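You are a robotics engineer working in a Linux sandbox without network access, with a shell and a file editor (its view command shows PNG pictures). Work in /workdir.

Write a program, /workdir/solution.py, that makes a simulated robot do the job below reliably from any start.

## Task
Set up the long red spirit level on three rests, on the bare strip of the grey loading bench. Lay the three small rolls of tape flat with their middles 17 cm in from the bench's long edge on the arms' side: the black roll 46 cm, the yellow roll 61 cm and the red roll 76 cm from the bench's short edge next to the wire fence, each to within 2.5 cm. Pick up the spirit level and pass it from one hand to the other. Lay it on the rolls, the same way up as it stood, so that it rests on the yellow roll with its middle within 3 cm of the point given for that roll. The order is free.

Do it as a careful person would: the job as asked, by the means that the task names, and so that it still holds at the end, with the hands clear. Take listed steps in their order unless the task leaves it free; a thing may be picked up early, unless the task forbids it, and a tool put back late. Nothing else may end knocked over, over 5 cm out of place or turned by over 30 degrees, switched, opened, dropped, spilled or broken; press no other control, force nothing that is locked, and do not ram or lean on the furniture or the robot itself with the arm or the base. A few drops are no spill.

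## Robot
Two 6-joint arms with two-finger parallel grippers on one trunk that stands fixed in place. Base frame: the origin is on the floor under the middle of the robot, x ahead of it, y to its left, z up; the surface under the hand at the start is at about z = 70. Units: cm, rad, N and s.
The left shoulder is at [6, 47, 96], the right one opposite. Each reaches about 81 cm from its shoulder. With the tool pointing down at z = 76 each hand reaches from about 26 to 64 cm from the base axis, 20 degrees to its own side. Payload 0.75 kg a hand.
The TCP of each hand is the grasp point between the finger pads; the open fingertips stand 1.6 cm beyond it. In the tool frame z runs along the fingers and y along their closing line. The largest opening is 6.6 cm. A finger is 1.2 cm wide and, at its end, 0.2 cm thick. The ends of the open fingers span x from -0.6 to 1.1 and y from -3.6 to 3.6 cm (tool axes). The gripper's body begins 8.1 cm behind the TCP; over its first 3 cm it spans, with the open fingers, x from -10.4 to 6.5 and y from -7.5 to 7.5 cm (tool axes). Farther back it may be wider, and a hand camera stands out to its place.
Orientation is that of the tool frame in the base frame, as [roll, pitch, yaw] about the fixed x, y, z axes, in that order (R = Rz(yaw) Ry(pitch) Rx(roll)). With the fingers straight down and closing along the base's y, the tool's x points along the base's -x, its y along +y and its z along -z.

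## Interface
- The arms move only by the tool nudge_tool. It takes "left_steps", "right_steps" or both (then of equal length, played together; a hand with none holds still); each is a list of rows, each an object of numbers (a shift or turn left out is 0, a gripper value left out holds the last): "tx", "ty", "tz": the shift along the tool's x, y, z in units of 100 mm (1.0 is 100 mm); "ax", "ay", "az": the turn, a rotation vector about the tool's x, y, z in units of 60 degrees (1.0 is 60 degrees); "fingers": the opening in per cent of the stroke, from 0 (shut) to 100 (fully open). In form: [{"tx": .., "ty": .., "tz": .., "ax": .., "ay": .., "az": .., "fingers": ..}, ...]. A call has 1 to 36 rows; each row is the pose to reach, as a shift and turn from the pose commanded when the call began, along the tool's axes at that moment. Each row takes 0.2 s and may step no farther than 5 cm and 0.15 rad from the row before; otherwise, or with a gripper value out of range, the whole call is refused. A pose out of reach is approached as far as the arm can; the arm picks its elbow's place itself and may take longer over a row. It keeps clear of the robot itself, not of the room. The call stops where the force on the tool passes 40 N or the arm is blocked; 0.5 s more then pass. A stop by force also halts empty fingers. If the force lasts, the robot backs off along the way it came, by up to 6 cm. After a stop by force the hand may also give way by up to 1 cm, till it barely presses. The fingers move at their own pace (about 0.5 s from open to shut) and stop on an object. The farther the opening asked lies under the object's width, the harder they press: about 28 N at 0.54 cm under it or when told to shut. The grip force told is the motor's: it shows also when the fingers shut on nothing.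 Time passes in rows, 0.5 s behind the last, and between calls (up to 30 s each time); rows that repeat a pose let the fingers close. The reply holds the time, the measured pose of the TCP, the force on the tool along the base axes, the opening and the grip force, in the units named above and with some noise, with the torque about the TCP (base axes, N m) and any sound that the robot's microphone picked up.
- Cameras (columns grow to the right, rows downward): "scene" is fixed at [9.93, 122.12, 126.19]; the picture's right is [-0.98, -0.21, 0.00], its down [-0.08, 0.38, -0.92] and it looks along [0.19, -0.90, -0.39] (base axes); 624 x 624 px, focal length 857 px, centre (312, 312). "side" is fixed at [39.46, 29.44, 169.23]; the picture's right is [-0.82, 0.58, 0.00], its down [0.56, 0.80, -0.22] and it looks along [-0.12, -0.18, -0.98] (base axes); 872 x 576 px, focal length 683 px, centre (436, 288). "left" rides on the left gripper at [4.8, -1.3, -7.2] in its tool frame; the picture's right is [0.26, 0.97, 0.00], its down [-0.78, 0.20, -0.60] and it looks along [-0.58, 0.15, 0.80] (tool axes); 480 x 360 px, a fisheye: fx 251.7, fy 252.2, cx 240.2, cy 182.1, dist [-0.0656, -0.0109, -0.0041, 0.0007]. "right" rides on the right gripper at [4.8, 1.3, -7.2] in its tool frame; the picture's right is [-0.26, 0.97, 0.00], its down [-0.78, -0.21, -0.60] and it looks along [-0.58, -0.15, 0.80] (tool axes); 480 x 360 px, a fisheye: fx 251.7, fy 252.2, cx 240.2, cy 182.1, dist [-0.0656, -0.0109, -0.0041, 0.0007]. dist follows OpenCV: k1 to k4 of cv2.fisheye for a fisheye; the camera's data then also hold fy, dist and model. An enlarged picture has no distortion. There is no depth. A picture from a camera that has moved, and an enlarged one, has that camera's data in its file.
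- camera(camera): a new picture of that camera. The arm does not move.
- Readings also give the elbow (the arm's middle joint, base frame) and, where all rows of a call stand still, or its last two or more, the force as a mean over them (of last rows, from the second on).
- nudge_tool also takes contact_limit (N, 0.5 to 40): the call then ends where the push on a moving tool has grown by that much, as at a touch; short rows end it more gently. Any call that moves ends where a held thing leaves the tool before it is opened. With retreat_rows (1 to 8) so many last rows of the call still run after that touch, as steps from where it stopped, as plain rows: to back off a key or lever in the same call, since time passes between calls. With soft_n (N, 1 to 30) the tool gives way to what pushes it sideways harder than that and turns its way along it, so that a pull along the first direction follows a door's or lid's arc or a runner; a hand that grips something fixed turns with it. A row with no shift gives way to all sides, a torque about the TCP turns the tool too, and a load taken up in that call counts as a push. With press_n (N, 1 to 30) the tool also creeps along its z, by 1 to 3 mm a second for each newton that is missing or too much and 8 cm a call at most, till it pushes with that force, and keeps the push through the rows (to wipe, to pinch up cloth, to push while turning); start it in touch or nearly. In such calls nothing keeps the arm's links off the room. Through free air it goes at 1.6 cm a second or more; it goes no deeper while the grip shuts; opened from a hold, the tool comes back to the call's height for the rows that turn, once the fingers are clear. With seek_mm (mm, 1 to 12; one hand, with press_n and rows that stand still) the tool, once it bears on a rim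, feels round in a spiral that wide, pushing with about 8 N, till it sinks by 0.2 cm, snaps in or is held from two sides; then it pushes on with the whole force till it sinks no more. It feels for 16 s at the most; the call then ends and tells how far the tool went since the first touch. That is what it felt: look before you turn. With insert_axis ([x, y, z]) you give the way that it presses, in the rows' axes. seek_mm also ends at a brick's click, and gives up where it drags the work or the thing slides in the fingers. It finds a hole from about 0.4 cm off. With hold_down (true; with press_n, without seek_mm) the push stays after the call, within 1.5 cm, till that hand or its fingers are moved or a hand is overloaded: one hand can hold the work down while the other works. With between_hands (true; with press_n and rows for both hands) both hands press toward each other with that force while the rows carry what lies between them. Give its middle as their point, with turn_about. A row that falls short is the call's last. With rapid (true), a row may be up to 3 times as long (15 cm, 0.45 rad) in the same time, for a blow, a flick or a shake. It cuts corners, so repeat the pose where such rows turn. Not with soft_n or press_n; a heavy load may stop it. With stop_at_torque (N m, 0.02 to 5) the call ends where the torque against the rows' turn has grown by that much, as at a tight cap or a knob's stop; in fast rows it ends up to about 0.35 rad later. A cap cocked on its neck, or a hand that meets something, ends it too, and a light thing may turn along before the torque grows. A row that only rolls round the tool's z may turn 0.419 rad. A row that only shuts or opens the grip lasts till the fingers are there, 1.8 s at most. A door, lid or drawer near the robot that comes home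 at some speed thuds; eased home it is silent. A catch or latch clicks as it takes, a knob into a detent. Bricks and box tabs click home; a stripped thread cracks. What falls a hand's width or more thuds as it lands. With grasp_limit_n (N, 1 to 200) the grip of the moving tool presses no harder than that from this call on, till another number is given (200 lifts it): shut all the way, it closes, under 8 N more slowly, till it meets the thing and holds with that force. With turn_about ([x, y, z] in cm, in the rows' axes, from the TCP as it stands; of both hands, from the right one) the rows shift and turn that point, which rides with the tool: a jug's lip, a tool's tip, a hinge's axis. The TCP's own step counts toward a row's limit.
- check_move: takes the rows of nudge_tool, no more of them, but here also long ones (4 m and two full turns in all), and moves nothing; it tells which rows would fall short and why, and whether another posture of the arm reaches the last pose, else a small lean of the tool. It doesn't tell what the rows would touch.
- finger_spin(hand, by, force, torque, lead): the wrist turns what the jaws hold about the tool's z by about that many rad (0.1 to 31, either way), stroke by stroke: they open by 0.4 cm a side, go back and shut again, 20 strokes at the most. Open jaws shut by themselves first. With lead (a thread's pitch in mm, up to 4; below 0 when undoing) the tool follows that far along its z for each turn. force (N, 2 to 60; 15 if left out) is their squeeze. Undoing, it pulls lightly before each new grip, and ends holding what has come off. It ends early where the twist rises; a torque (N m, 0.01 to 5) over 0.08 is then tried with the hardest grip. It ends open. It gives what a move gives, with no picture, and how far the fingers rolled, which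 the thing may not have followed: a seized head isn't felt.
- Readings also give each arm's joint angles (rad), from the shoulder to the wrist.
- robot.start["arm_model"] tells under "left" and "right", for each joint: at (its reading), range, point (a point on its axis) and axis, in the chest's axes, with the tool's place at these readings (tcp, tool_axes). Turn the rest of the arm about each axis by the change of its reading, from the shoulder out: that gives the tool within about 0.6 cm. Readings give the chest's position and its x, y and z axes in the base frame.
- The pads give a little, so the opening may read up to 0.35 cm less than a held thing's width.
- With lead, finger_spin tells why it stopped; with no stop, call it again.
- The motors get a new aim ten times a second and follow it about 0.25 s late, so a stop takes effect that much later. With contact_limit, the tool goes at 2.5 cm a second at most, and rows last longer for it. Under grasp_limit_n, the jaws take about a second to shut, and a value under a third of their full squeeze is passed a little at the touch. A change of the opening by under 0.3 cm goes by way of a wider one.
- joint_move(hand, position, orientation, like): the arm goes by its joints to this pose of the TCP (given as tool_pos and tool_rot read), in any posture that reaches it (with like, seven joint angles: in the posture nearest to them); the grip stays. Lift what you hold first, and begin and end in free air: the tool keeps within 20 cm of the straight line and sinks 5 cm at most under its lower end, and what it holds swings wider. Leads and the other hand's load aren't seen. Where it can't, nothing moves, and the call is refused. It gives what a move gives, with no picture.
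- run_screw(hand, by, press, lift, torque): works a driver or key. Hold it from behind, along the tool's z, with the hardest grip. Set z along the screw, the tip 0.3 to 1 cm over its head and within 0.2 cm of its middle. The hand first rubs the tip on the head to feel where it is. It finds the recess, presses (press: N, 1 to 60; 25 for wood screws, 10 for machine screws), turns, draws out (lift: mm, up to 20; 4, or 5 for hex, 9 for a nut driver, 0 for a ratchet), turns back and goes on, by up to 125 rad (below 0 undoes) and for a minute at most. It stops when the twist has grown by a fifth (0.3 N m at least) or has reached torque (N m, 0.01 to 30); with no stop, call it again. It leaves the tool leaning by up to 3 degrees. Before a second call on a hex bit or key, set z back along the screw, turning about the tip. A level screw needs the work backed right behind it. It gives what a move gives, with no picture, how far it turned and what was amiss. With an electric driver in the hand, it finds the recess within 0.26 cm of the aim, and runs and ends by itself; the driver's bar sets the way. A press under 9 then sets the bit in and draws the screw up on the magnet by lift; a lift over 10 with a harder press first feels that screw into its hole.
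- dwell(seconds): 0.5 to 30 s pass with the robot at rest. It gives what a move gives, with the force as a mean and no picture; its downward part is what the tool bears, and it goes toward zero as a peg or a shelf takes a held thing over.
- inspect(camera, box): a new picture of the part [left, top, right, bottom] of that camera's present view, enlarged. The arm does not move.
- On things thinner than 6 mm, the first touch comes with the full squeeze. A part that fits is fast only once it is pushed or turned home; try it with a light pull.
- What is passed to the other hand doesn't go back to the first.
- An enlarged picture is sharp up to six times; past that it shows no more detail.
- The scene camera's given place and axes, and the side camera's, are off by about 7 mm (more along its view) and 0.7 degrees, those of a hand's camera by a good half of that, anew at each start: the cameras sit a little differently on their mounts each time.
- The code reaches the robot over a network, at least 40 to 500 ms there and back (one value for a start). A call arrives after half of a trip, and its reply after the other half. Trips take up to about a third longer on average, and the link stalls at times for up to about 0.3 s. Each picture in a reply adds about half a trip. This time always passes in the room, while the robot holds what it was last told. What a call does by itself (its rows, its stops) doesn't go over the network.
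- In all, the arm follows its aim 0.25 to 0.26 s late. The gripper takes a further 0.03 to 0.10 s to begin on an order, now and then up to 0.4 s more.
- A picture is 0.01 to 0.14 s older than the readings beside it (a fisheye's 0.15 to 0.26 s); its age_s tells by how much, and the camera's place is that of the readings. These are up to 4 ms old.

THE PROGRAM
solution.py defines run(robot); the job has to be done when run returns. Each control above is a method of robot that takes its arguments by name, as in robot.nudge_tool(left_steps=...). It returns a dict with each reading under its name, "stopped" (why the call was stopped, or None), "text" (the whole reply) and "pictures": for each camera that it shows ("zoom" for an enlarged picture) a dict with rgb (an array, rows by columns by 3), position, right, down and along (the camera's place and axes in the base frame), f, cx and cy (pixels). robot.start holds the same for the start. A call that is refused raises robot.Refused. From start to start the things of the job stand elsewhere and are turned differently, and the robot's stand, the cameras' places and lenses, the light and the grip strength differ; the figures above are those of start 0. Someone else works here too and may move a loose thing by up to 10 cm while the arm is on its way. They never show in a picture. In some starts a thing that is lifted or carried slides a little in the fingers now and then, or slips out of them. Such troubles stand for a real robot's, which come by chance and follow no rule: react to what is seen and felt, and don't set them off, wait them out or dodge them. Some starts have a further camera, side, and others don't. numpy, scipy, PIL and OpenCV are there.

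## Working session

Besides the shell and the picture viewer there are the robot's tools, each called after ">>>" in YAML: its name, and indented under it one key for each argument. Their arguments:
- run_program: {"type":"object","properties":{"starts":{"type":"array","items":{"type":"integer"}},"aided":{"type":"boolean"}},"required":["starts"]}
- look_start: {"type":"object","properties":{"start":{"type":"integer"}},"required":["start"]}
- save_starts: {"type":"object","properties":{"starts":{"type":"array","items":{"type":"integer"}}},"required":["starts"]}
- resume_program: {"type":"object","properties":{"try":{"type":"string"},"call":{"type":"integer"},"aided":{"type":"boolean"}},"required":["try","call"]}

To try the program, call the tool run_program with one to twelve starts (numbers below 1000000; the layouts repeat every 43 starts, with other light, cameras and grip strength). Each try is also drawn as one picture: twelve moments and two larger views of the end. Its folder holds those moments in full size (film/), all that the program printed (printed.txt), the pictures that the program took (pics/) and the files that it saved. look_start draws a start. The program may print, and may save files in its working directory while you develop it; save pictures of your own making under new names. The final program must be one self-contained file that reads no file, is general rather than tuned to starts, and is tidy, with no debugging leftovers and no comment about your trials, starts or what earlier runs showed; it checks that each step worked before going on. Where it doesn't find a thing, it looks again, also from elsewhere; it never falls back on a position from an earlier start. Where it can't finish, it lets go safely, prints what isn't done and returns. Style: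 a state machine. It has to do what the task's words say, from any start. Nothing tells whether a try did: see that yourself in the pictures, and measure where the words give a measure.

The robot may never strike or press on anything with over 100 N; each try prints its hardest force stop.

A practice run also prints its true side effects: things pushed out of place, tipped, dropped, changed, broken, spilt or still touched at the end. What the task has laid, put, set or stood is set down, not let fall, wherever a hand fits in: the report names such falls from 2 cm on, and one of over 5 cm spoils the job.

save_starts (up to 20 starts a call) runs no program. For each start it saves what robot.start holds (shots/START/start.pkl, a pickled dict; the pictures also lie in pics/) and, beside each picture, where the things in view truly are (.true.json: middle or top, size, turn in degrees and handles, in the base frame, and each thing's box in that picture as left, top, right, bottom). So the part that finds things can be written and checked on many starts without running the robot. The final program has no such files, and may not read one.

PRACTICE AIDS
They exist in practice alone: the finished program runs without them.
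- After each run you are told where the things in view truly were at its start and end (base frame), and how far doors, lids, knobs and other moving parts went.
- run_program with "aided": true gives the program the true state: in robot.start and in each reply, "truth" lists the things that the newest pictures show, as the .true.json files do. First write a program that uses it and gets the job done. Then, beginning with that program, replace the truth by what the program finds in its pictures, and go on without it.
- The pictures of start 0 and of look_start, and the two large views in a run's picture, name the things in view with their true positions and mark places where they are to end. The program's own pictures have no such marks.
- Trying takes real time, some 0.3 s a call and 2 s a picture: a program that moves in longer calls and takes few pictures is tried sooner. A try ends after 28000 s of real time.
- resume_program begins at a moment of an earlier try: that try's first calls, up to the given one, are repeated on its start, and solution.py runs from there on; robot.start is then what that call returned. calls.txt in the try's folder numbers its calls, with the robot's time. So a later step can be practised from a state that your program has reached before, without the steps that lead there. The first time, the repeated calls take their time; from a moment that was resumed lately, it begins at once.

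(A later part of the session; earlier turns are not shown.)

```bash
cd /workdir && cat src/p3_arm.py
```

```text
# ---------------------------------------------------------------- arms

JOINTS = [0, 1, 3, 4, 5, 6]
# Friction and weight make a joint lag. By this much its command leads while it turns backward, and forward:
# in any posture, more for each cm that the hand is out from the shoulder, and more again with the level in hand.
LEAD = np.array([[-0.003, 0.002, -0.011, -0.003, -0.004, -0.003], [0.003, 0.01, 0.003, 0.003, 0.004, 0.003]])
LEAD_PER_CM = np.array([[0.0, -7.4e-4, 0.0, 0.0, 0.0, 0.0], [0.0, -1.4e-4, 0.0, 0.0, 0.0, 0.0]])
LOADED_LEAD_PER_CM = np.array([[0.0, -2.6e-4, -7e-5, 0.0, 0.0, 0.0], [0.0, -1.6e-4, -9e-5, 0.0, 0.0, 0.0]])
SAG_PER_CM = np.array([0.0, -2e-4, -7e-5, 0.0, 0.0, 0.0])  # the lead at the start, and after a stop
MAX_ROWS, MAX_ROW_SHIFT, MAX_ROW_TURN = 36, 4.7, 0.135


class Trouble(Exception):
    """A step didn't work."""


class Overload(Trouble):
    """The robot stopped a move for the force on the tool."""


class Arm:
    """One arm: its kinematics, its last readings and the errors that the pictures showed in them."""

    def __init__(self, start, name):
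        model, chest = start["arm_model"][name], np.array(start["chest position"], float)
        left, _, right = np.linalg.svd(np.array(model["tool_axes"], float).T)
        self.name, self.side = name, 1.0 if name == "left" else -1.0
        self.zero, self.limits = np.array(model["at"])[JOINTS], np.array(model["range"])[JOINTS]
        self.points, self.hinges = np.array(model["point"])[JOINTS] + chest, unit(np.array(model["axis"])[JOINTS])
        self.home = Pose(np.array(model["tcp"]) + chest, left @ right)
        self.errors = np.zeros(12)  # six joint offsets, the shift of the arm's foot, the turn of its camera
        self.finger_shifts = []
        self.loaded = False  # whether it bears the level
        self.read(start)
        self.command = self.resting_command()  # the commanded pose, as joint angles

    def read(self, reply):
        tool = Pose(np.array(reply[self.name + "_tool_pos"], float),
                    Rotation.from_euler("xyz", reply[self.name + "_tool_rot"]).as_matrix())
        joints = np.array(reply[self.name + "_joint angles"], float)[JOINTS]
        refined = self.solve_chain(tool, joints)
        self.joints = joints if refined is None or np.abs(refined - joints).max() > 0.01 else refined
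        self.opening = float(reply[self.name + "_width"])

    def chain(self, joints):
        """The tool's pose at these joint angles, and a point on each joint's axis and its direction."""
        link, points, hinges = Pose(np.zeros(3), np.eye(3)), [], []
        for point, hinge, angle in zip(self.points, self.hinges, joints - self.zero):
            points.append(place(link, point))
            hinges.append(link.axes @ hinge)
            rotation = turn(hinge * angle)
            link = compose(link, Pose(point - rotation @ point, rotation))
        return compose(link, self.home), np.array(points), np.array(hinges)

    def solve_chain(self, goal, joints):
        lever = 20.0
        for _ in range(30):
            tool, points, hinges = self.chain(joints)
            miss = np.r_[goal.pos - tool.pos, lever * turn_of(goal.axes @ tool.axes.T)]
            if np.linalg.norm(miss) < 0.005:
                return joints
            slopes = np.vstack([np.cross(hinges, tool.pos - points).T, lever * hinges.T])
            step = np.linalg.solve(slopes.T @ slopes + 0.3 * np.eye(6), slopes.T @ miss)
            joints = np.clip(joints + step * min(1.0, 0.5 / np.abs(step).max()), *self.limits.T)
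        return None

    def solve(self, goal, seed):
        """The joint readings at which the tool truly is at a pose, or None."""
        joints = self.solve_chain(shifted(goal, -self.errors[6:9]), seed + self.errors[:6])
        return None if joints is None else joints - self.errors[:6]

    def tool_at(self, joints):
        return shifted(self.chain(joints + self.errors[:6])[0], self.errors[6:9])

    @property
    def tool(self):
        """Where the tool truly is."""
        return self.tool_at(self.joints)

    def camera(self, joints, mount):
        """The camera's true pose, and its shift and turn for each of the errors."""
        tool, points, hinges = self.chain(joints + self.errors[:6])
        tip, rotation = TIP * UP, turn(self.errors[9:])
        shift = np.median(self.finger_shifts, axis=0) if self.finger_shifts else np.zeros(3)
        pose = compose(tool, Pose(tip + rotation @ (mount.pos - shift - tip), rotation @ mount.axes))
        turns = np.vstack([hinges, np.zeros((3, 3)), tool.axes.T])
        shifts = np.vstack([np.cross(hinges, pose.pos - points), np.eye(3),
                            np.cross(tool.axes.T, pose.pos - place(tool, tip))])
        return shifted(pose, self.errors[6:9]), shifts, turns

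    def spare_reach(self, goal):
        """How much farther the arm could stretch from a pose."""
        span = np.linalg.norm(self.points[2] - self.points[1]) + np.linalg.norm(self.points[4] - self.points[2])
        return span - np.linalg.norm(place(goal, WRIST * UP) - self.points[1]) - 1.2

    def posture(self, goal):
        """Joint readings for a pose with the elbow up and room to move in every joint, or None."""
        if self.spare_reach(goal) < 0.0:
            return None
        joints = self.solve(goal, self.zero)
        if joints is None or joints[4] < 0.3 or np.min(np.abs(joints[:, None] - self.limits)) < 0.08:
            return None
        return joints

    def reach(self, joints):
        return apart(self.chain(joints)[0].pos, self.points[1])

    def leads(self, joints, load):
        return LEAD + self.reach(joints) * (LEAD_PER_CM + load * LOADED_LEAD_PER_CM)

    def resting_command(self):
        return self.joints + self.reach(self.joints) * SAG_PER_CM

    def idle_command(self):
        """The command under which the arm neither moves nor presses, also when its load comes or goes."""
        return self.joints + self.leads(self.joints, 0.5 * self.loaded).mean(axis=0)

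    def commands(self, waypoints, speed, press=False):
        """Commands that lead the tool through the waypoints in straight lines. With press, any excess lead is kept."""
        poses, last = [], self.tool
        for goal in waypoints:
            count = max(1, math.ceil(effort(last, goal) / (0.2 * speed)))
            poses += [blend(last, goal, (index + 1) / count) for index in range(count)]
            last = goal
        if len(poses) > 1:
            poses.insert(-1, blend(poses[-2], poses[-1], 0.67))
        joints, lead = self.joints, np.clip(self.command - self.joints, *self.leads(self.joints, self.loaded))
        excess, commands = press * (self.command - joints - lead), []
        for pose in poses:
            reached = self.solve(pose, joints)
            if reached is None:
                raise Trouble(f"the {self.name} hand can't reach its way")
            joints, lead = reached, np.clip(lead + 5.0 * (reached - joints), *self.leads(reached, self.loaded))
            commands.append(joints + lead + excess)
        return commands

    def thickened(self, commands):
        """Some commands, with more put in wherever a step is too long for one row."""
        result = []
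        for before, after in zip([self.command] + commands, commands):
            step = compose(inverse(self.chain(before)[0]), self.chain(after)[0])
            parts = max(np.linalg.norm(step.pos) / MAX_ROW_SHIFT, np.linalg.norm(turn_of(step.axes)) / MAX_ROW_TURN, 1.0)
            result += list(np.linspace(before, after, math.ceil(parts) + 1)[1:])
        return result

    def row(self, command, opening):
        step = compose(inverse(self.chain(self.command)[0]), self.chain(command)[0])
        values = np.r_[step.pos / 10.0, turn_of(step.axes) / math.radians(60.0)]
        row = dict(zip(("tx", "ty", "tz", "ax", "ay", "az"), values.tolist()))
        if opening is not None:
            row["fingers"] = float(np.clip(100.0 * opening / FULL_OPENING, 0.0, 100.0))
        return row


class Body:
    """The robot's two arms and its cameras."""

    def __init__(self, robot):
        self.robot = robot
        self.left, self.right = self.arms = [Arm(robot.start, name) for name in ("left", "right")]

    def other(self, arm):
        return self.left if arm is self.right else self.right

    def call(self, control, **arguments):
        try:
            reply = getattr(self.robot, control)(**arguments)
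        except self.robot.Refused as refusal:
            raise Trouble(f"{control} was refused: {refusal}") from refusal
        if "left_tool_pos" in reply:
            for arm in self.arms:
                arm.read(reply)
        return reply

    def nudge(self, commands, openings):
        """Plays one command and opening per row. Raises Trouble where the robot stops."""
        rows = {arm.name + "_steps": list(map(arm.row, commands[arm], openings)) for arm in commands}
        stopped = self.call("nudge_tool", **rows)["stopped"]
        for arm in commands:
            arm.command = arm.resting_command() if stopped else commands[arm][-1]
        if stopped:
            raise (Overload if "force" in stopped else Trouble)(stopped)

    def play(self, plans, opening=None):
        """Plays each arm's commands side by side, and holds the last for one more row."""
        plans = {arm: arm.thickened(plan) for arm, plan in plans.items()}
        count = max(map(len, plans.values())) + 1
        plans = {arm: plan + plan[-1:] * (count - len(plan)) for arm, plan in plans.items()}
        for first in range(0, count, MAX_ROWS):
            self.nudge({arm: plan[first:first + MAX_ROWS] for arm, plan in plans.items()}, [opening] * MAX_ROWS)

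    def move(self, arm, waypoints, speed, opening=None, press=False):
        """Leads an arm through waypoints at a speed in cm/s. Near full stretch friction alone may stop it; it then goes on."""
        for tries_left in (2, 1, 0):
            legs = list(zip([arm.tool] + waypoints, waypoints))
            try:
                return self.play({arm: arm.commands(waypoints, speed, press)}, opening)
            except Overload:
                if not tries_left or press or arm.spare_reach(arm.tool) > 4.0:
                    raise
            waypoints = waypoints[np.argmin([effort(a, arm.tool) + effort(arm.tool, b) - effort(a, b) for a, b in legs]):]

    def settle(self, arm, goal, tolerance):
        """Takes up what is left of the way to a pose, without pressing hard. Gives the distance that remains."""
        misses = [np.linalg.norm(arm.tool.pos - goal.pos)]
        while misses[-1] > tolerance and len(misses) < 5 and sum(misses[1:]) < 1.2:
            self.move(arm, [goal], 5.0, press=True)
            misses.append(np.linalg.norm(arm.tool.pos - goal.pos))
        return misses[-1]

    def relax(self, arm):
        self.play({arm: [arm.idle_command()]})

    def fingers(self, arm, *openings):
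        """Moves the fingers through some openings, with the arm at rest."""
        self.nudge({arm: [arm.command] * (len(openings) + 1)}, openings + openings[-1:])

    def picture(self, camera):
        self.call("dwell", seconds=0.5)
        return View(self.call("camera", camera=camera)["pictures"][camera])
```

```bash
cd /workdir && cat src/p4_scene.py src/p5_plan.py
```

```text
# ---------------------------------------------------------------- what the pictures show

ERROR_SPREAD = np.array([0.03, 0.02, 0.02, 0.07, 0.05, 0.07, 0.4, 0.4, 0.5, 0.007, 0.007, 0.007])
LEVEL_CORNERS = box_points(-LEVEL_HALF, LEVEL_HALF, 100.0)
ROLL_POINTS = roll_outline(np.zeros(3))[0, ::3] * [1.0, 1.0, 0.0]
CLOTH_GRID = flat_grid(np.arange(20.0, 70.0, 0.7), np.arange(-70.0, 70.0, 0.7), BENCH_TOP + ROLL_HEIGHT).reshape(-1, 3)


class Shot:
    """A picture from a hand camera, and what was measured in it."""

    def __init__(self, arm, view):
        self.arm, self.view, self.joints = arm, view, arm.joints
        self.mount = compose(inverse(arm.chain(arm.joints)[0]), view.read)
        self.unhidden = view.free
        self.marks = {}  # number of a roll's resting place: the vector from the camera to it
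        self.edges = {}  # 0 for the bench's long edge, 1 for its short one: rays along it
        self.level = None

    def camera(self):
        return self.arm.camera(self.joints, self.mount)

    def on_bench(self, local):
        """Where a line of sight meets the bench."""
        camera = self.camera()[0]
        sight = camera.axes @ local
        return (camera.pos + sight * (BENCH_TOP - camera.pos[2]) / sight[2])[:2]


class Scene:
    """The bench and the things on it. Each new picture also refines the errors of the arms' readings."""

    def __init__(self, body):
        self.body = body
        self.bench = flat_pose(30.0, -BENCH_LENGTH / 2, BENCH_TOP)  # its corner at the fence; a first guess
        self.slack = 15.0  # how far from that its edges are looked for
        self.shots = []
        self.marks = []  # places where a roll has been seen at rest
        self.mark_of = {}
        self.level = None
        self.level_rests = [(BENCH_TOP, False)]  # the ways it may rest: (height of its underside, on a side)
        self.last_known = {}  # thing: its pose when track of it was lost
        self.cloth = np.zeros(len(CLOTH_GRID), bool)

    def pose(self, thing):
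        """Where a thing is, or None."""
        if thing == LEVEL:
            return self.level
        return flat_pose(*self.marks[self.mark_of[thing]], BENCH_TOP) if thing in self.mark_of else None

    def pose_in(self, shot, thing):
        """Where one picture alone puts a thing, or None."""
        if thing == LEVEL:
            return shot.level
        local = shot.marks.get(self.mark_of.get(thing))
        return None if local is None else flat_pose(*shot.on_bench(local), BENCH_TOP)

    def goal(self, thing):
        if thing == LEVEL:
            return compose(self.goal("yellow"), flat_pose(0.0, 0.0, ROLL_HEIGHT + LEVEL_HALF[2], math.pi / 2))
        return compose(self.bench, flat_pose(GOAL_INSET, GOAL_ALONG[thing], 0.0))

    def forget(self, thing, near):
        """A thing has to be seen anew; it is expected near a pose."""
        self.last_known[thing] = near
        self.mark_of.pop(thing, None)
        if thing == LEVEL:
            self.level = None

    def rolls_under(self, level):
        poses = {colour: self.pose(colour) or self.last_known.get(colour) for colour in ROLLS}
        return [colour for colour, pose in poses.items() if pose is not None
                and np.all(np.abs(within(tipped(level, -tip_of(level)), pose.pos)[:2]) < [LEVEL_HALF[0], ROLL_RADIUS - 0.6])]

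    def area(self):
        corners = place(self.bench, [[x, y, 0] for x in (0, STRIP_DEPTH) for y in (0, BENCH_LENGTH)])
        low, high = corners.min(axis=0) - self.slack, corners.max(axis=0) + self.slack
        return low[0], high[0], low[1], high[1]

    def shoot(self, arm):
        """Takes a picture with a hand's camera, and leaves the fingers of both hands out of it."""
        view = self.body.picture(arm.name)
        shot = Shot(arm, view)
        shift = find_fingers(view, arm.chain(arm.joints)[0], arm.opening) if arm.opening > FULL_OPENING - 0.3 else None
        if shift is not None:
            arm.finger_shifts.append(shift)
        view.pose = shot.camera()[0]
        for hand, side in itertools.product(self.body.arms, (-1, 1)):
            corners = place(hand.tool, finger_points(FINGER_HULL, hand.opening, side))
            if hand is arm or within(view.pose, corners)[:, 2].min() > 3.0:
                view.hide(corners, 4 if arm.finger_shifts else 14)
        return shot

    def measure(self, shot):
        """Finds the level, the bench's edges, the rolls and the cloth in a picture."""
        view = shot.view
        view.pose, view.free = shot.camera()[0], shot.unhidden.copy()
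        shot.marks, shot.edges = {}, {}
        self.measure_level(shot)
        if self.level is not None:
            view.hide(place(self.level, LEVEL_CORNERS), 2)
        edges = ((compose(self.bench, flat_pose(0, BENCH_LENGTH, 0, -math.pi / 2)), BENCH_LENGTH), (self.bench, STRIP_DEPTH))
        for index, (edge, length) in enumerate(edges):
            pixels = find_bench_edge(view, edge, length, self.slack)
            if pixels is not None:
                shot.edges[index] = view.rays(pixels)
        for colour in ROLLS:
            self.measure_roll(shot, colour)
        seen = view.sees(CLOTH_GRID) & (np.linalg.norm(CLOTH_GRID - view.pose.pos, axis=1) < 35.0)
        self.cloth[seen] = sample(view.yellowness, view.project(CLOTH_GRID))[seen] > 0.4
        if self.pose("yellow"):
            self.cloth[np.linalg.norm(CLOTH_GRID - self.pose("yellow").pos, axis=1) < 2 * ROLL_RADIUS] = False
        if shot not in self.shots:
            self.shots.append(shot)

    def measure_level(self, shot):
        known = self.level or self.last_known.get(LEVEL) or self.goal(LEVEL)
        options = []
        for base, lying in self.level_rests:
            fit = find_level(shot.view, self.area(), known.pos, base, lying)
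            if fit and (len(self.level_rests) == 1 or bool(self.rolls_under(fit.pose)) == (base > BENCH_TOP)):
                as_before = abs(fit.pose.pos[2] - known.pos[2]) < 0.7 and tip_of(fit.pose) == tip_of(known)
                options.append((fit.support + 0.15 * as_before, fit))
        fit = max(options, key=lambda option: option[0])[1] if options else None
        shot.level = fit.pose if fit else None
        if fit and (self.level is None or fit.count >= 40 or (fit.support > 0.8 and effort(fit.pose, known) > 2.5)):
            self.level = fit.pose

    def measure_roll(self, shot, colour):
        view, known = shot.view, self.pose(colour)
        fit = find_roll(view, colour, self.area())
        if fit is None:
            if known and np.linalg.norm(known.pos - view.pose.pos) < 30.0 and view.sees(place(known, ROLL_POINTS)).all():
                self.forget(colour, known)
            return
        local = within(view.pose, fit.pose.pos)
        distance, spot = np.linalg.norm(local), shot.on_bench(local)
        if distance < 50.0:
            if known is None or apart(known.pos, spot) > 0.015 * distance + 0.35 * self.slack:
                self.mark_of[colour] = len(self.marks)
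                self.marks.append(spot)
            shot.marks[self.mark_of[colour]] = local

    def equations(self, shot, size):
        """How far a picture's measurements miss, and how that changes with each unknown, both in spreads."""
        camera, shifts, turns = shot.camera()
        first = 12 * self.body.arms.index(shot.arm)

        def block(weights, sights, targets):
            slopes = np.zeros((len(weights), size))
            slopes[:, first:first + 12] = weights @ shifts.T + np.cross(sights, weights) @ turns.T
            return np.sum(weights * (camera.pos + sights - targets), axis=1), slopes

        for mark, local in shot.marks.items():
            sight = camera.axes @ local
            distance, aside = np.linalg.norm(sight), unit(np.cross(sight, [0.0, 1.0, 0.0]))
            spreads = [0.06 + 0.003 * distance] * 2 + [0.1 + 0.0007 * distance ** 2]
            weights = np.array([aside, np.cross(unit(sight), aside), unit(sight)]) / np.array(spreads)[:, None]
            misses, slopes = block(weights, sight, np.r_[self.marks[mark], BENCH_TOP])
            slopes[:, 27 + 2 * mark:29 + 2 * mark] = -weights[:, :2]
            yield misses, slopes
        for index, local in shot.edges.items():
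            rays, normal = local @ camera.axes.T, self.bench.axes[:, index]
            sights = rays * ((BENCH_TOP - camera.pos[2]) / rays[:, 2])[:, None]
            weights = normal - np.outer(rays @ normal / rays[:, 2], UP)
            spreads = (0.06 + 0.003 * np.linalg.norm(sights, axis=1)) * math.sqrt(len(rays) / 4)
            weights /= (np.linalg.norm(weights, axis=1) * spreads)[:, None]
            misses, slopes = block(weights, sights, self.bench.pos)
            slopes[:, 24:26] = -weights[:, :2]
            slopes[:, 26] = -np.cross(camera.pos + sights - self.bench.pos, weights)[:, 2]
            yield misses, slopes

    def adjust(self, tolerances=(4.0, 2.0, 2.0)):
        """Fits the arms' errors, the bench and the rolls' places to all pictures, with little weight on outliers."""
        size = 27 + 2 * len(self.marks)
        spread = np.r_[ERROR_SPREAD, ERROR_SPREAD, 20.0, 20.0, 0.1, np.full(size - 27, 20.0)]
        for tolerance in tolerances:
            normal = np.diag(1 / spread ** 2)
            pull = np.r_[self.body.left.errors, self.body.right.errors, np.zeros(size - 24)] / spread ** 2
            for shot in self.shots:
                for misses, slopes in self.equations(shot, size):
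                    weight = 1 / (1 + np.sum(misses ** 2) / tolerance ** 2)
                    normal += weight * slopes.T @ slopes
                    pull += weight * slopes.T @ misses
            step = -np.linalg.solve(normal, pull)
            for index, arm in enumerate(self.body.arms):
                arm.errors = arm.errors + step[12 * index:12 * index + 12]
            self.bench = flat_pose(*(self.bench.pos[:2] + step[24:26]), BENCH_TOP, yaw_of(self.bench) + step[26])
            self.marks = [mark + change for mark, change in zip(self.marks, step[27:].reshape(-1, 2))]

    def calibrate(self, shots):
        """Works out a set of first pictures: roughly, and then again with the errors known."""
        for self.slack, tolerances in ((15.0, (200.0, 60.0, 20.0, 8.0, 4.0, 2.0)), (4.0, (8.0, 4.0, 2.0)), (1.5, (4.0, 2.0))):
            self.marks, self.mark_of = [], {}
            for shot in shots:
                self.measure(shot)
            self.adjust(tolerances)

    def look(self, arm):
        shot = self.shoot(arm)
        self.measure(shot)
        self.adjust()
        return shot

    def follow_level(self, arm, guess):
        """Where a hand's camera shows the level that the other one holds; None if not near the guess."""
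        fit = fit_level(self.shoot(arm).view, guess, [1.0, 0.5, 0.3, 0.03, 0.03, 0.03])
        return fit.pose if fit and np.linalg.norm(fit.pose.pos - guess.pos) < 3.0 else None


# ---------------------------------------------------------------- planning

HOVER = 8.0  # how far back from a grip the hand stops to look
PINCH_OPENING, CLASP_OPENING = 3.6, 5.2
PASS_HEIGHT, PASS_INSETS = 4.5, (GOAL_INSET, 9.0, 6.0, 3.0)
# Grips on the level, best first: distance from its middle, lean, height of the fingertips over its axis.
# Farther from the middle, its weight would turn it in the fingers.
CLASPS = ((2.7, 0.48, -0.45), (3.4, 0.48, -0.45), (2.7, 0.35, -0.45), (3.4, 0.57, 0.5), (4.1, 0.48, -0.45), (4.1, 0.57, 0.5))
PINCH_LEANS = (-0.2, 0.0, 0.1, 0.25, 0.35, 0.45, 0.55)
ROOMY, TIGHT = 1.6, 0.4  # distances from other things: all that is wanted, and the least that will do
HAND_POINTS = np.vstack([box_points(low, high, 2.5) for low, high in HAND_BOXES])
FINGER_POINTS = np.vstack([*np.linspace(FINGER_HULL[:4], FINGER_HULL[4:8], 6), *np.linspace(FINGER_HULL[4:8], FINGER_HULL[8:], 4)])
LEVEL_POINTS = box_points(-LEVEL_HALF, LEVEL_HALF, 2.0)

# A thing's way in one hand, from one pose to another. The grip is the tool's pose in the thing's frame.
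Move = namedtuple("Move", "thing arm grip start goal")


def best_of(options):
    """The best of some pairs of a merit and a choice; its choice is None if none of them will do."""
    return max((option for option in options if option[0] > -math.inf), key=lambda option: option[0], default=(-math.inf, None))


def hand_points(opening):
    return np.vstack([HAND_POINTS, finger_points(FINGER_POINTS, opening, -1), finger_points(FINGER_POINTS, opening, 1)])


def outside(*excesses):
    """The least distance of some points from a body, given how far they lie beyond each of its faces."""
    excess = np.array(excesses)
    return float(np.min(np.linalg.norm(np.maximum(excess, 0.0), axis=0) + np.minimum(excess.max(axis=0), 0.0)))


def pinch(side, lean):
    """A grip on a roll's wall, with one finger in the hole."""
    axes = tool_axes(0.0, lean)
    return Pose(1.6 * UP - axes @ [0.25, side * 2.3, TIP - 1.0 / math.cos(lean)], axes)


def clasps(arm, tip=0.0):
    """Grips on the level from above, beside its vial. The hand leans to its own side and looks down on the vial."""
    grips = []
    for offset, lean, height in CLASPS:
        axes = tool_axes(math.pi / 2 * (1.0 - arm.side), -lean)
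        fingertips = np.array([arm.side * (offset + 0.5), 0.0, -0.45] if tip else [arm.side * offset, 0.0, height])
        grips.append(compose(tipped(flat_pose(0.0, 0.0, 0.0), -tip), Pose(fingertips - axes @ [0.3, 0.0, TIP], axes)))
    return grips


def opening_for(thing, pose):
    """How far the fingers open to go round a thing."""
    return PINCH_OPENING if thing != LEVEL else FULL_OPENING if tip_of(pose) else CLASP_OPENING


def glide(first, last):
    """Poses up to the last one, on which the wrist goes straight and the hand never turns through its back."""
    ends = first, last
    headings = [math.atan2(-pose.axes[0, 1], pose.axes[1, 1]) for pose in ends]
    wrists = [Pose(place(pose, WRIST * UP), turn(-heading * UP) @ pose.axes) for pose, heading in zip(ends, headings)]
    count = math.ceil(max(effort(first, last), 30.0 * abs(headings[1] - headings[0]), 0.1) / 3.5)
    poses = []
    for part in np.arange(1, count + 1) / count:
        wrist = blend(*wrists, part)
        axes = turn(np.interp(part, (0, 1), headings) * UP) @ wrist.axes
        height = np.interp(part, (0, 1), (first.pos[2], last.pos[2]))
        poses.append(Pose(np.r_[(wrist.pos - WRIST * axes[:, 2])[:2], height], axes))
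    return poses


class Planner:
    """Chooses grips and ways that the arms can reach and that keep clear of everything else."""

    def __init__(self, body, scene):
        self.body, self.scene = body, scene

    def gap(self, points, without=()):
        """The least distance of some points from the furniture and the things, some of these left out."""
        inset, height = within(self.scene.bench, points)[:, 0], points[:, 2]
        gaps = [outside(STRIP_DEPTH - inset, height - TRAY_TOP), outside(CELLS_INSET - inset, height - CELLS_TOP),
                outside(points[:, 0] - PLATE_FRONT, height - PLATE_TOP)]
        for thing in ROLLS + (LEVEL,):
            pose = None if thing in without else self.scene.pose(thing) or self.scene.last_known.get(thing)
            if pose and thing == LEVEL:
                gaps.append(outside(*(np.abs(within(pose, points)) - LEVEL_HALF).T))
            elif pose:
                gaps.append(outside(np.hypot(*(points - pose.pos).T[:2]) - ROLL_RADIUS, height - BENCH_TOP - ROLL_HEIGHT))
        return min(gaps)

    def merit(self, arm, tool, opening, without):
        """How well a pose suits taking or leaving a thing, with the way to it; minus infinity if not at all.

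        Near full stretch the joints' friction reads as a great force, which may stop the arm.
        """
        spare = arm.spare_reach(tool)
        if spare < 0.0:
            return -math.inf
        hand = hand_points(opening)
        gap = self.gap(np.vstack([place(tool, hand), place(backed(tool, HOVER / 2), hand),
                                  place(backed(tool, HOVER), hand_points(FULL_OPENING))]), without)
        cloth = np.hypot(*(CLOTH_GRID[self.scene.cloth] - tool.pos).T[:2]).min(initial=3.5)
        return 2.0 * min(gap, ROOMY) + 0.8 * cloth - 2.3 * math.exp(-spare / 2.0) if gap > TIGHT else -math.inf

    def pick_merit(self, move):
        return self.merit(move.arm, compose(move.start, move.grip), opening_for(move.thing, move.start), (move.thing,))

    def best_turn(self, arm, grip, spot, without):
        """The best way round a roll for a grip on it: its merit, and the roll's frame turned that way."""
        outward = math.atan2(*(spot - arm.points[1])[1::-1])
        options = []
        for swing in np.arange(-1.6, 1.7, 0.2):
            frame = flat_pose(*spot, outward + swing)
            options.append((self.merit(arm, compose(frame, grip), PINCH_OPENING, without) - 0.3 * swing ** 2, frame))
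        for merit, frame in sorted(options, key=lambda option: -option[0])[:4]:
            tool = compose(frame, grip)
            if merit > -math.inf and arm.posture(tool) is not None and arm.posture(backed(tool, HOVER)) is not None:
                return merit, frame
        return -math.inf, None

    def roll_move(self, colour, goal, without=()):
        """The best move that takes a roll to a pose, and its merit; the move is None if there is none."""
        best, without = (-math.inf, None), (colour, *without)
        if self.gap(place(goal, ROLL_POINTS), without) < 2 * TIGHT:
            return best
        for arm, side, lean in itertools.product(self.body.arms, (-1, 1), PINCH_LEANS):
            grip = pinch(side, lean)
            taking, start = self.best_turn(arm, grip, self.scene.pose(colour).pos, without)
            leaving, end = self.best_turn(arm, grip, goal.pos, without) if start else (-math.inf, None)
            merit = taking + leaving - 6.0 * (lean - 0.05) ** 2
            if merit > best[0]:
                best = merit, Move(colour, arm, grip, start, end)
        return best

    def in_the_way(self, colour, pose):
        """Whether a roll at a pose would hinder the laying of another."""
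        return any(apart(pose.pos, self.scene.goal(other).pos) < 3 * ROLL_RADIUS for other in ROLLS if other != colour)

    def staging_move(self, colours):
        """A move that brings a roll off another's place, or nearer to its own for the other hand; or None."""
        shifts = sorted(itertools.product((-9.0, -6.0, -3.0, 0.0), np.arange(-24.0, 25.0, 3.0)), key=np.linalg.norm)
        hinders = {colour: self.in_the_way(colour, self.scene.pose(colour)) for colour in colours}
        for colour in sorted(colours, key=lambda colour: (not hinders[colour], colour != "yellow")):
            goal = self.scene.goal(colour)
            limit = math.inf if hinders[colour] else apart(self.scene.pose(colour).pos, goal.pos) - 2.0
            for shift in shifts:
                spot = compose(goal, flat_pose(*shift, 0.0))
                if 0.0 < np.linalg.norm(shift) < limit and not self.in_the_way(colour, spot):
                    move = self.roll_move(colour, spot)[1]
                    if move:
                        return move
        return None

    def clasp_merit(self, arm, tool):
        merit = self.merit(arm, tool, CLASP_OPENING, (LEVEL,))
        feasible = merit > -math.inf and all(arm.posture(backed(tool, distance)) is not None for distance in (0.0, HOVER))
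        return merit if feasible else -math.inf

    def level_moves(self, arm, grips, start, goals):
        """A hand's moves of the level from a pose to any of some others, with their merits. Earlier ones count more."""
        for rank, grip in enumerate(grips):
            taking = self.clasp_merit(arm, compose(start, grip))
            for order, goal in enumerate(goals if taking > -math.inf else ()):
                merit = 4.0 * taking + self.clasp_merit(arm, compose(goal, grip)) - 0.2 * rank - 0.3 * order
                yield merit, Move(LEVEL, arm, grip, start, goal)

    def lifting_moves(self, arm, goals):
        return self.level_moves(arm, clasps(arm, tip_of(self.scene.level)), self.scene.level, goals)

    def laying_moves(self, arm, start):
        """A hand's moves of the level onto the rolls, a little to its own side if that spares its reach."""
        goals = [compose(self.scene.goal(LEVEL), flat_pose(arm.side * shift, 0.0, 0.0)) for shift in (0.0, 0.6, 1.2)]
        return self.level_moves(arm, clasps(arm), start, goals)

    def meeting(self, inset):
        """A pose of the level in the air before the robot's middle. One on its side is turned half upright,
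        so that the other hand can take it by its top."""
        middle = within(self.scene.bench, np.zeros(3))[1]
        return tipped(compose(self.scene.bench, flat_pose(inset, middle, PASS_HEIGHT + LEVEL_HALF[2], math.pi / 2)),
                      tip_of(self.scene.level) / 2)

    def passing_move(self, givers):
        """The best move that holds the level out for the other hand, if possible just over the rolls; or None."""
        options = []
        for giver, (rank, inset) in itertools.product(givers, enumerate(PASS_INSETS)):
            giving, move = best_of(self.lifting_moves(giver, [self.meeting(inset)]))
            if move:
                options.append((giving + best_of(self.laying_moves(self.body.other(giver), move.goal))[0] - rank, move))
        return best_of(options)[1]

    def taking_move(self, taker, level):
        """The move that takes the level from the other hand to the rolls, with room between the hands."""
        holding = KDTree(place(self.body.other(taker).tool, hand_points(CLASP_OPENING)))
        move = best_of((merit, move) for merit, move in self.laying_moves(taker, level)
                       if holding.query(place(compose(level, move.grip), hand_points(CLASP_OPENING)))[0].min() > ROOMY)[1]
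        if move is None:
            raise Trouble(f"the {taker.name} hand can't take the level where it is held out")
        return move

    def clearing_move(self, arms):
        """A move that puts the level out of the rolls' way at the front of the bench, or None."""
        tip = tip_of(self.scene.level)
        spots = [tipped(compose(self.scene.bench, flat_pose(inset, GOAL_ALONG["yellow"] + shift, LEVEL_HALF[1 if tip else 2],
                                                            math.pi / 2)), tip)
                 for inset in (6.0, 4.0) for shift in (0.0, -6.0, 6.0, -12.0, 12.0, -18.0, 18.0)]
        gaps = [min(self.gap(place(spot, LEVEL_POINTS), (LEVEL,)), 4.0) for spot in spots]
        spots = [spots[index] for index in np.argsort(np.negative(gaps), kind="stable")
                 if gaps[index] > ROOMY and effort(spots[index], self.scene.level) > 2.0]
        return best_of((merit + best_of(self.laying_moves(self.body.other(arm), self.meeting(PASS_INSETS[1])))[0], move)
                       for arm in arms for merit, move in [best_of(self.lifting_moves(arm, spots))])[1]

    def route(self, arm, goal, points, lifts, without=()):
        """A short, low way to a pose for points that ride with the tool; it is raised by a lift between its ends."""
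        start, best = arm.tool, (math.inf, None)
        for lift, detour in itertools.product(lifts, (0.0, -5.0, 5.0, -10.0, 10.0)):
            cost = lift + 0.2 * abs(detour)
            if cost >= best[0]:
                continue
            height = min(start.pos[2], goal.pos[2]) + lift
            first, last = (shifted(pose, max(height - pose.pos[2], 0.0) * UP) for pose in (start, goal))
            way = [first] + glide(first, last)
            bulge = np.sin(np.linspace(0.0, math.pi, len(way)))
            way = [shifted(pose, detour * part * self.scene.bench.axes[:, 0]) for pose, part in zip(way, bulge)]
            gaps = np.array([self.gap(place(pose, points), without) for pose in way])
            cost += 4.0 * np.sum(np.maximum(ROOMY - gaps, 0.0) ** 2)
            if cost < best[0] and gaps.min() > min(TIGHT, gaps[0] - 0.1) and min(map(arm.spare_reach, way)) > -0.8:
                best = cost, way
        if best[1] is None:
            raise Trouble(f"the {arm.name} hand has no free way")
        return best[1]

    def lookouts(self, spot):
        """Hands and poses for them from which to look for a thing: round a spot first, then all over the bench."""
        arms = sorted(self.body.arms, key=lambda arm: apart(arm.tool.pos, spot) + apart(arm.points[1], spot))
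        near = [(arm, compose(flat_pose(*spot[:2], BENCH_TOP, -arm.side * heading),
                              Pose(np.array([-9.0, 0.0, 16.0]), tool_axes(0.0, 0.1))))
                for heading in (0.7, 1.5, 0.0) for arm in arms]
        wide = [(arm, survey_pose(arm, *values)) for arm in arms for values in SURVEY]
        return [(arm, pose) for arm, pose in near + wide if arm.side * pose.pos[1] > -8.0
                and self.gap(place(pose, hand_points(FULL_OPENING))) > ROOMY and arm.posture(pose) is not None]
```

```bash
cd /workdir && cat src/p6_job.py; cat dev/build.sh
```

```text
# ---------------------------------------------------------------- the job

# Poses of a hand, mirrored for the other: ahead, out to its side, height, heading toward the middle, lean.
SURVEY = ((34.0, 14.0, 92.0, 0.0, -0.2), (39.0, 14.0, 92.0, 0.6, 0.25), (39.0, 22.0, 92.0, 1.3, -0.4),
          (28.0, 22.0, 85.0, 0.6, 0.25), (28.0, 42.0, 85.0, 0.6, 0.0), (35.0, 40.0, 88.0, -0.5, -0.1))
PARKED = (30.0, 42.0, 92.0, 0.0, 0.0)
ROLL_TOLERANCE, LEVEL_TOLERANCE = 1.3, 2.2
MAX_CHOICES, MAX_TROUBLES = 40, 12

State = enum.Enum("State", "SURVEY CHOOSE FIND PICK CARRY PASS LAY CHECK RECOVER FINISH END")


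def survey_pose(arm, ahead, out, height, heading, lean):
    return Pose(np.array([ahead, arm.side * out, height]), tool_axes(-arm.side * heading, lean))


class Job:
    """The state machine. Each state's method gives the next state; Trouble leads to RECOVER."""

    def __init__(self, robot):
        self.body = Body(robot)
        self.scene = Scene(self.body)
        self.planner = Planner(self.body, self.scene)
        self.move = None  # the move under way
        self.holding = False  # whether its hand has the thing
        self.giver = None  # the hand that first picked up the level
        self.passed = False
        self.checked = False  # whether everything has been seen anew since the last move
        self.surveys = self.choices = self.troubles = 0

    def run(self):
        states = {State.SURVEY: self.survey, State.CHOOSE: self.choose, State.FIND: self.find, State.PICK: self.pick,
                  State.CARRY: self.carry, State.PASS: self.hand_over, State.LAY: self.lay, State.CHECK: self.check,
                  State.RECOVER: self.recover, State.FINISH: self.finish}
        state = State.SURVEY
        while state is not State.END:
            try:
                state = states[state]()
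            except Trouble as trouble:
                print(f"{state.name}: {trouble}")
                self.troubles += 1
                state = State.END if state is State.FINISH or self.troubles > 2 * MAX_TROUBLES else State.RECOVER
        undone = self.undone()
        print("Not done: " + "; ".join(undone) if undone else "Done: the level rests on the three rolls.")

    # ---- states

    def survey(self):
        """Looks over the bench with both hands, and from a little elsewhere if its edges didn't show."""
        self.surveys += 1
        shots = list(self.scene.shots)
        for values in SURVEY:
            goals = {arm: shifted(survey_pose(arm, *values), (self.surveys - 1) * np.array([0.0, 3.0 * arm.side, 3.0]))
                     for arm in self.body.arms}
            self.body.play({arm: arm.commands(glide(arm.tool, goal), 20.0) for arm, goal in goals.items()}, FULL_OPENING)
            shots += [self.scene.shoot(arm) for arm in self.body.arms]
        self.scene.calibrate(shots)
        return State.CHOOSE

    def choose(self):
        """Decides what to do next from where things are."""
        self.choices += 1
        self.move = None
        if self.choices > MAX_CHOICES or self.troubles > MAX_TROUBLES:
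            return State.FINISH
        if not self.bench_known():
            return State.SURVEY if self.surveys < 3 else State.FINISH
        if self.missing():
            return State.FIND
        if not self.undone():
            return State.FINISH if self.checked else State.CHECK
        astray = [colour for colour in ROLLS if not self.in_place(colour)]
        self.move = self.move_for_rolls(astray) if astray else self.move_for_level()
        if self.move is None:
            print("No hand can make the next move.")
        return State.PICK if self.move else State.FINISH

    def find(self):
        """Looks for a thing from one place after another."""
        thing = self.missing()[0]
        for arm, pose in self.planner.lookouts(self.scene.last_known.get(thing, self.scene.goal(thing)).pos):
            self.bring(arm, pose)
            self.scene.look(arm)
            if self.scene.pose(thing):
                return State.CHOOSE
        return State.FINISH

    def pick(self):
        """Goes to the thing, makes sure that it is still there, and grips it."""
        thing, arm, grip, start, _ = self.move
        merit = self.planner.pick_merit(self.move)
        self.bring(arm, backed(compose(start, grip), HOVER))
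        for distance in (3.5, 0.0) if thing == LEVEL else (0.0,):
            seen = self.scene.pose_in(self.scene.look(arm), thing)
            if seen is None:
                self.scene.forget(thing, start)
            else:
                self.move = self.move._replace(start=seen if thing == LEVEL else Pose(seen.pos, start.axes))
            if (seen is None or effort(start, self.move.start) > 1.5 or self.missing()
                    or self.planner.pick_merit(self.move) < merit - 0.8):
                self.body.move(arm, [backed(compose(start, grip), HOVER)], 8.0)
                return State.CHOOSE
            self.approach(arm, backed(compose(self.move.start, grip), distance), opening_for(thing, start))
        self.checked = False
        self.scene.forget(thing, self.move.start)
        self.shut(arm, grip)
        self.holding = True
        if thing == LEVEL:
            self.giver = self.giver or arm
            self.scene.level_rests = list(itertools.product((BENCH_TOP, BENCH_TOP + ROLL_HEIGHT), (False, True)))
        return State.CARRY

    def carry(self):
        """Takes the thing, low over the bench, to the other hand or to just above its place."""
        _, arm, grip, _, goal = self.move
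        self.transport(goal)
        if self.rests(goal):
            return State.LAY
        self.body.settle(arm, compose(goal, grip), 0.5)
        return State.PASS

    def hand_over(self):
        """The other hand takes the level in the air, and the first lets go once it has."""
        giver = self.move.arm
        taker = self.body.other(giver)
        self.scene.forget(LEVEL, self.held_pose())
        self.travel(taker, backed(compose(self.held_pose(), self.planner.taking_move(taker, self.held_pose()).grip), HOVER))
        self.confirm_grip(giver, self.move.grip)
        level = self.scene.follow_level(taker, self.held_pose())
        if level is None:
            raise Trouble(f"the {taker.name} hand's camera doesn't show the level where it is held out")
        taking = self.planner.taking_move(taker, level)
        self.approach(taker, compose(level, taking.grip), CLASP_OPENING)
        self.confirm_grip(giver, self.move.grip)
        self.shut(taker, taking.grip)
        self.body.relax(taker)
        opening = opening_for(LEVEL, self.move.start)
        self.move, self.passed = taking, True
        self.let_go(giver, opening)
        self.confirm_grip(taker, taking.grip)
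        self.park(giver)
        return State.CARRY

    def lay(self):
        """Sets the thing down, lets go and looks where it is."""
        self.set_down(self.move.goal)
        self.scene.look(self.move.arm)
        return State.CHOOSE

    def check(self):
        """Has everything looked at once more."""
        for thing in ROLLS + (LEVEL,):
            self.scene.forget(thing, self.scene.pose(thing))
        self.checked = True
        return State.CHOOSE

    def recover(self):
        """Sets down what is still held, and frees the hands."""
        if self.move:
            thing, arm, _, start, goal = self.move
            other = self.body.other(arm)
            if other.tool.pos[2] < BENCH_TOP + 13.0:
                self.let_go(other, CLASP_OPENING)
            if self.holding and arm.opening > 0.8:
                place_for_it = start if self.rests(start) else goal
                if self.troubles <= MAX_TROUBLES:
                    self.transport(place_for_it)
                self.set_down(Pose(np.r_[self.held_pose().pos[:2], place_for_it.pos[2]], place_for_it.axes))
            else:
                self.scene.forget(thing, self.held_pose() if self.holding else start)
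                self.holding = False
                self.let_go(arm, opening_for(thing, start))
            self.scene.look(arm)
        return State.CHOOSE

    def finish(self):
        for arm in self.body.arms:
            self.park(arm)
        return State.END

    # ---- what is done, and what comes next

    def bench_known(self):
        return all(sum(index in shot.edges for shot in self.scene.shots) >= least for index, least in ((0, 3), (1, 1)))

    def missing(self):
        return [thing for thing in (LEVEL,) + ROLLS if self.scene.pose(thing) is None]

    def in_place(self, thing):
        pose, goal = self.scene.pose(thing), self.scene.goal(thing)
        if pose is None:
            return False
        if thing == LEVEL:
            return (np.linalg.norm(pose.pos - goal.pos) < LEVEL_TOLERANCE and tip_of(pose) == 0.0
                    and len(self.scene.rolls_under(pose)) == len(ROLLS))
        return apart(pose.pos, goal.pos) < ROLL_TOLERANCE + 0.6 * self.passed

    def undone(self):
        names = {**{colour: f"the {colour} roll" for colour in ROLLS}, LEVEL: "the level"}
        faults = [f"{name} {'is not in its place' if self.scene.pose(thing) else 'was not found'}"
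                  for thing, name in names.items() if not self.in_place(thing)]
        return faults + ["the level has not been passed"] * (not self.passed)

    def level_hands(self):
        """The hands that may take up the level: it never goes back to the one that gave it away."""
        if self.giver is None:
            return self.body.arms
        return [self.body.other(self.giver) if self.passed else self.giver]

    def move_for_rolls(self, astray):
        """Straight to a roll's place if possible; else the level, or a roll, is moved to make that so."""
        def direct(without=()):
            return best_of(self.planner.roll_move(colour, self.scene.goal(colour), without) for colour in astray)[1]

        return (direct() or (direct((LEVEL,)) and self.planner.clearing_move(self.level_hands()))
                or self.planner.staging_move(astray))

    def move_for_level(self):
        if not self.passed:
            return self.planner.passing_move(self.level_hands())
        if tip_of(self.scene.level):
            return None
        return best_of(self.planner.laying_moves(self.body.other(self.giver), self.scene.level))[1]

    # ---- steps that the states share

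    def travel(self, arm, goal):
        way = self.planner.route(arm, goal, hand_points(FULL_OPENING), (0.0, 3.0, 6.0, 10.0, 15.0))
        self.body.move(arm, way + [goal], 20.0, FULL_OPENING)

    def park(self, arm):
        goal = survey_pose(arm, *PARKED)
        if arm.side * arm.tool.pos[1] < PARKED[1] - 4.0 or arm.tool.pos[2] < PARKED[2] - 6.0:
            self.travel(arm, goal)

    def bring(self, arm, goal):
        """Takes an empty hand to a pose, with the other one out of its way."""
        self.park(self.body.other(arm))
        self.travel(arm, goal)

    def approach(self, arm, goal, opening):
        """Goes in along the fingers, lining up once more shortly before the end."""
        for distance, tolerance in ((2.5, 0.3), (0.0, 0.2)):
            if within(goal, arm.tool.pos)[2] < -distance - 1.5:
                self.body.move(arm, [backed(goal, distance)], 7.0, opening)
                if self.body.settle(arm, backed(goal, distance), tolerance) > 0.7:
                    raise Trouble(f"something is in the {arm.name} hand's way")

    def shut(self, arm, grip):
        self.body.fingers(arm, self.width_for(grip) + 0.7, 0.0)
        self.confirm_grip(arm, grip)
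        arm.loaded = self.move.thing == LEVEL

    def width_for(self, grip):
        return 1.5 if self.move.thing != LEVEL else 2 * LEVEL_HALF[np.abs(grip.axes[:, 1]).argmax()]

    def confirm_grip(self, arm, grip):
        if abs(arm.opening - self.width_for(grip)) > 0.6:
            raise Trouble(f"the {arm.name} hand doesn't hold the thing: its fingers are {arm.opening:.1f} cm apart")

    def held_pose(self):
        return compose(self.move.arm.tool, inverse(self.move.grip))

    def rests(self, pose):
        """Whether a pose of the thing is one on the bench or the rolls, not in the air."""
        return pose.pos[2] < self.scene.goal(LEVEL).pos[2] + 0.5

    def transport(self, goal):
        """Lifts the held thing and takes it to a pose in the air, or to just above a pose of rest."""
        thing, arm, grip, _, _ = self.move
        load = within(grip, LEVEL_POINTS if thing == LEVEL else ROLL_POINTS)
        way = self.planner.route(arm, compose(goal, grip), np.vstack([hand_points(arm.opening), load]), (2.3, 3.6, 7.0), (thing,))
        self.body.move(arm, way[:1], 5.0)
        self.body.settle(arm, way[0], 0.6)
        self.confirm_grip(arm, grip)
        self.body.move(arm, way[1:], 9.0)
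        self.confirm_grip(arm, grip)

    def set_down(self, goal):
        """Lowers the held thing until something stops it, and lets go."""
        thing, arm, grip, _, _ = self.move
        tool = compose(goal, grip)
        self.body.move(arm, [shifted(tool, 1.2 * UP)], 4.0)
        self.body.settle(arm, shifted(tool, 1.2 * UP), 0.35)
        for depth in np.arange(0.8 if thing == LEVEL else 0.5, 2.2, 0.6):
            self.body.move(arm, [shifted(tool, -depth * UP)], 4.0)
            if arm.tool.pos[2] > tool.pos[2] - depth + 0.35:
                break
        self.scene.forget(thing, goal)
        self.holding = False
        self.let_go(arm, opening_for(thing, goal))

    def let_go(self, arm, opening):
        """Opens the fingers and draws them back the way they came."""
        self.body.relax(arm)
        arm.loaded = False
        self.body.fingers(arm, min(arm.opening + 0.6, opening), opening)
        self.body.move(arm, [backed(arm.tool, HOVER)], 7.0)
        self.body.fingers(arm, FULL_OPENING)


def run(robot):
    Job(robot).run()
#!/bin/bash
cd /workdir; cat src/p[1-6]_*.py > solution.py; for f in "$@"; do cat dev/$f.py >> solution.py; done
```

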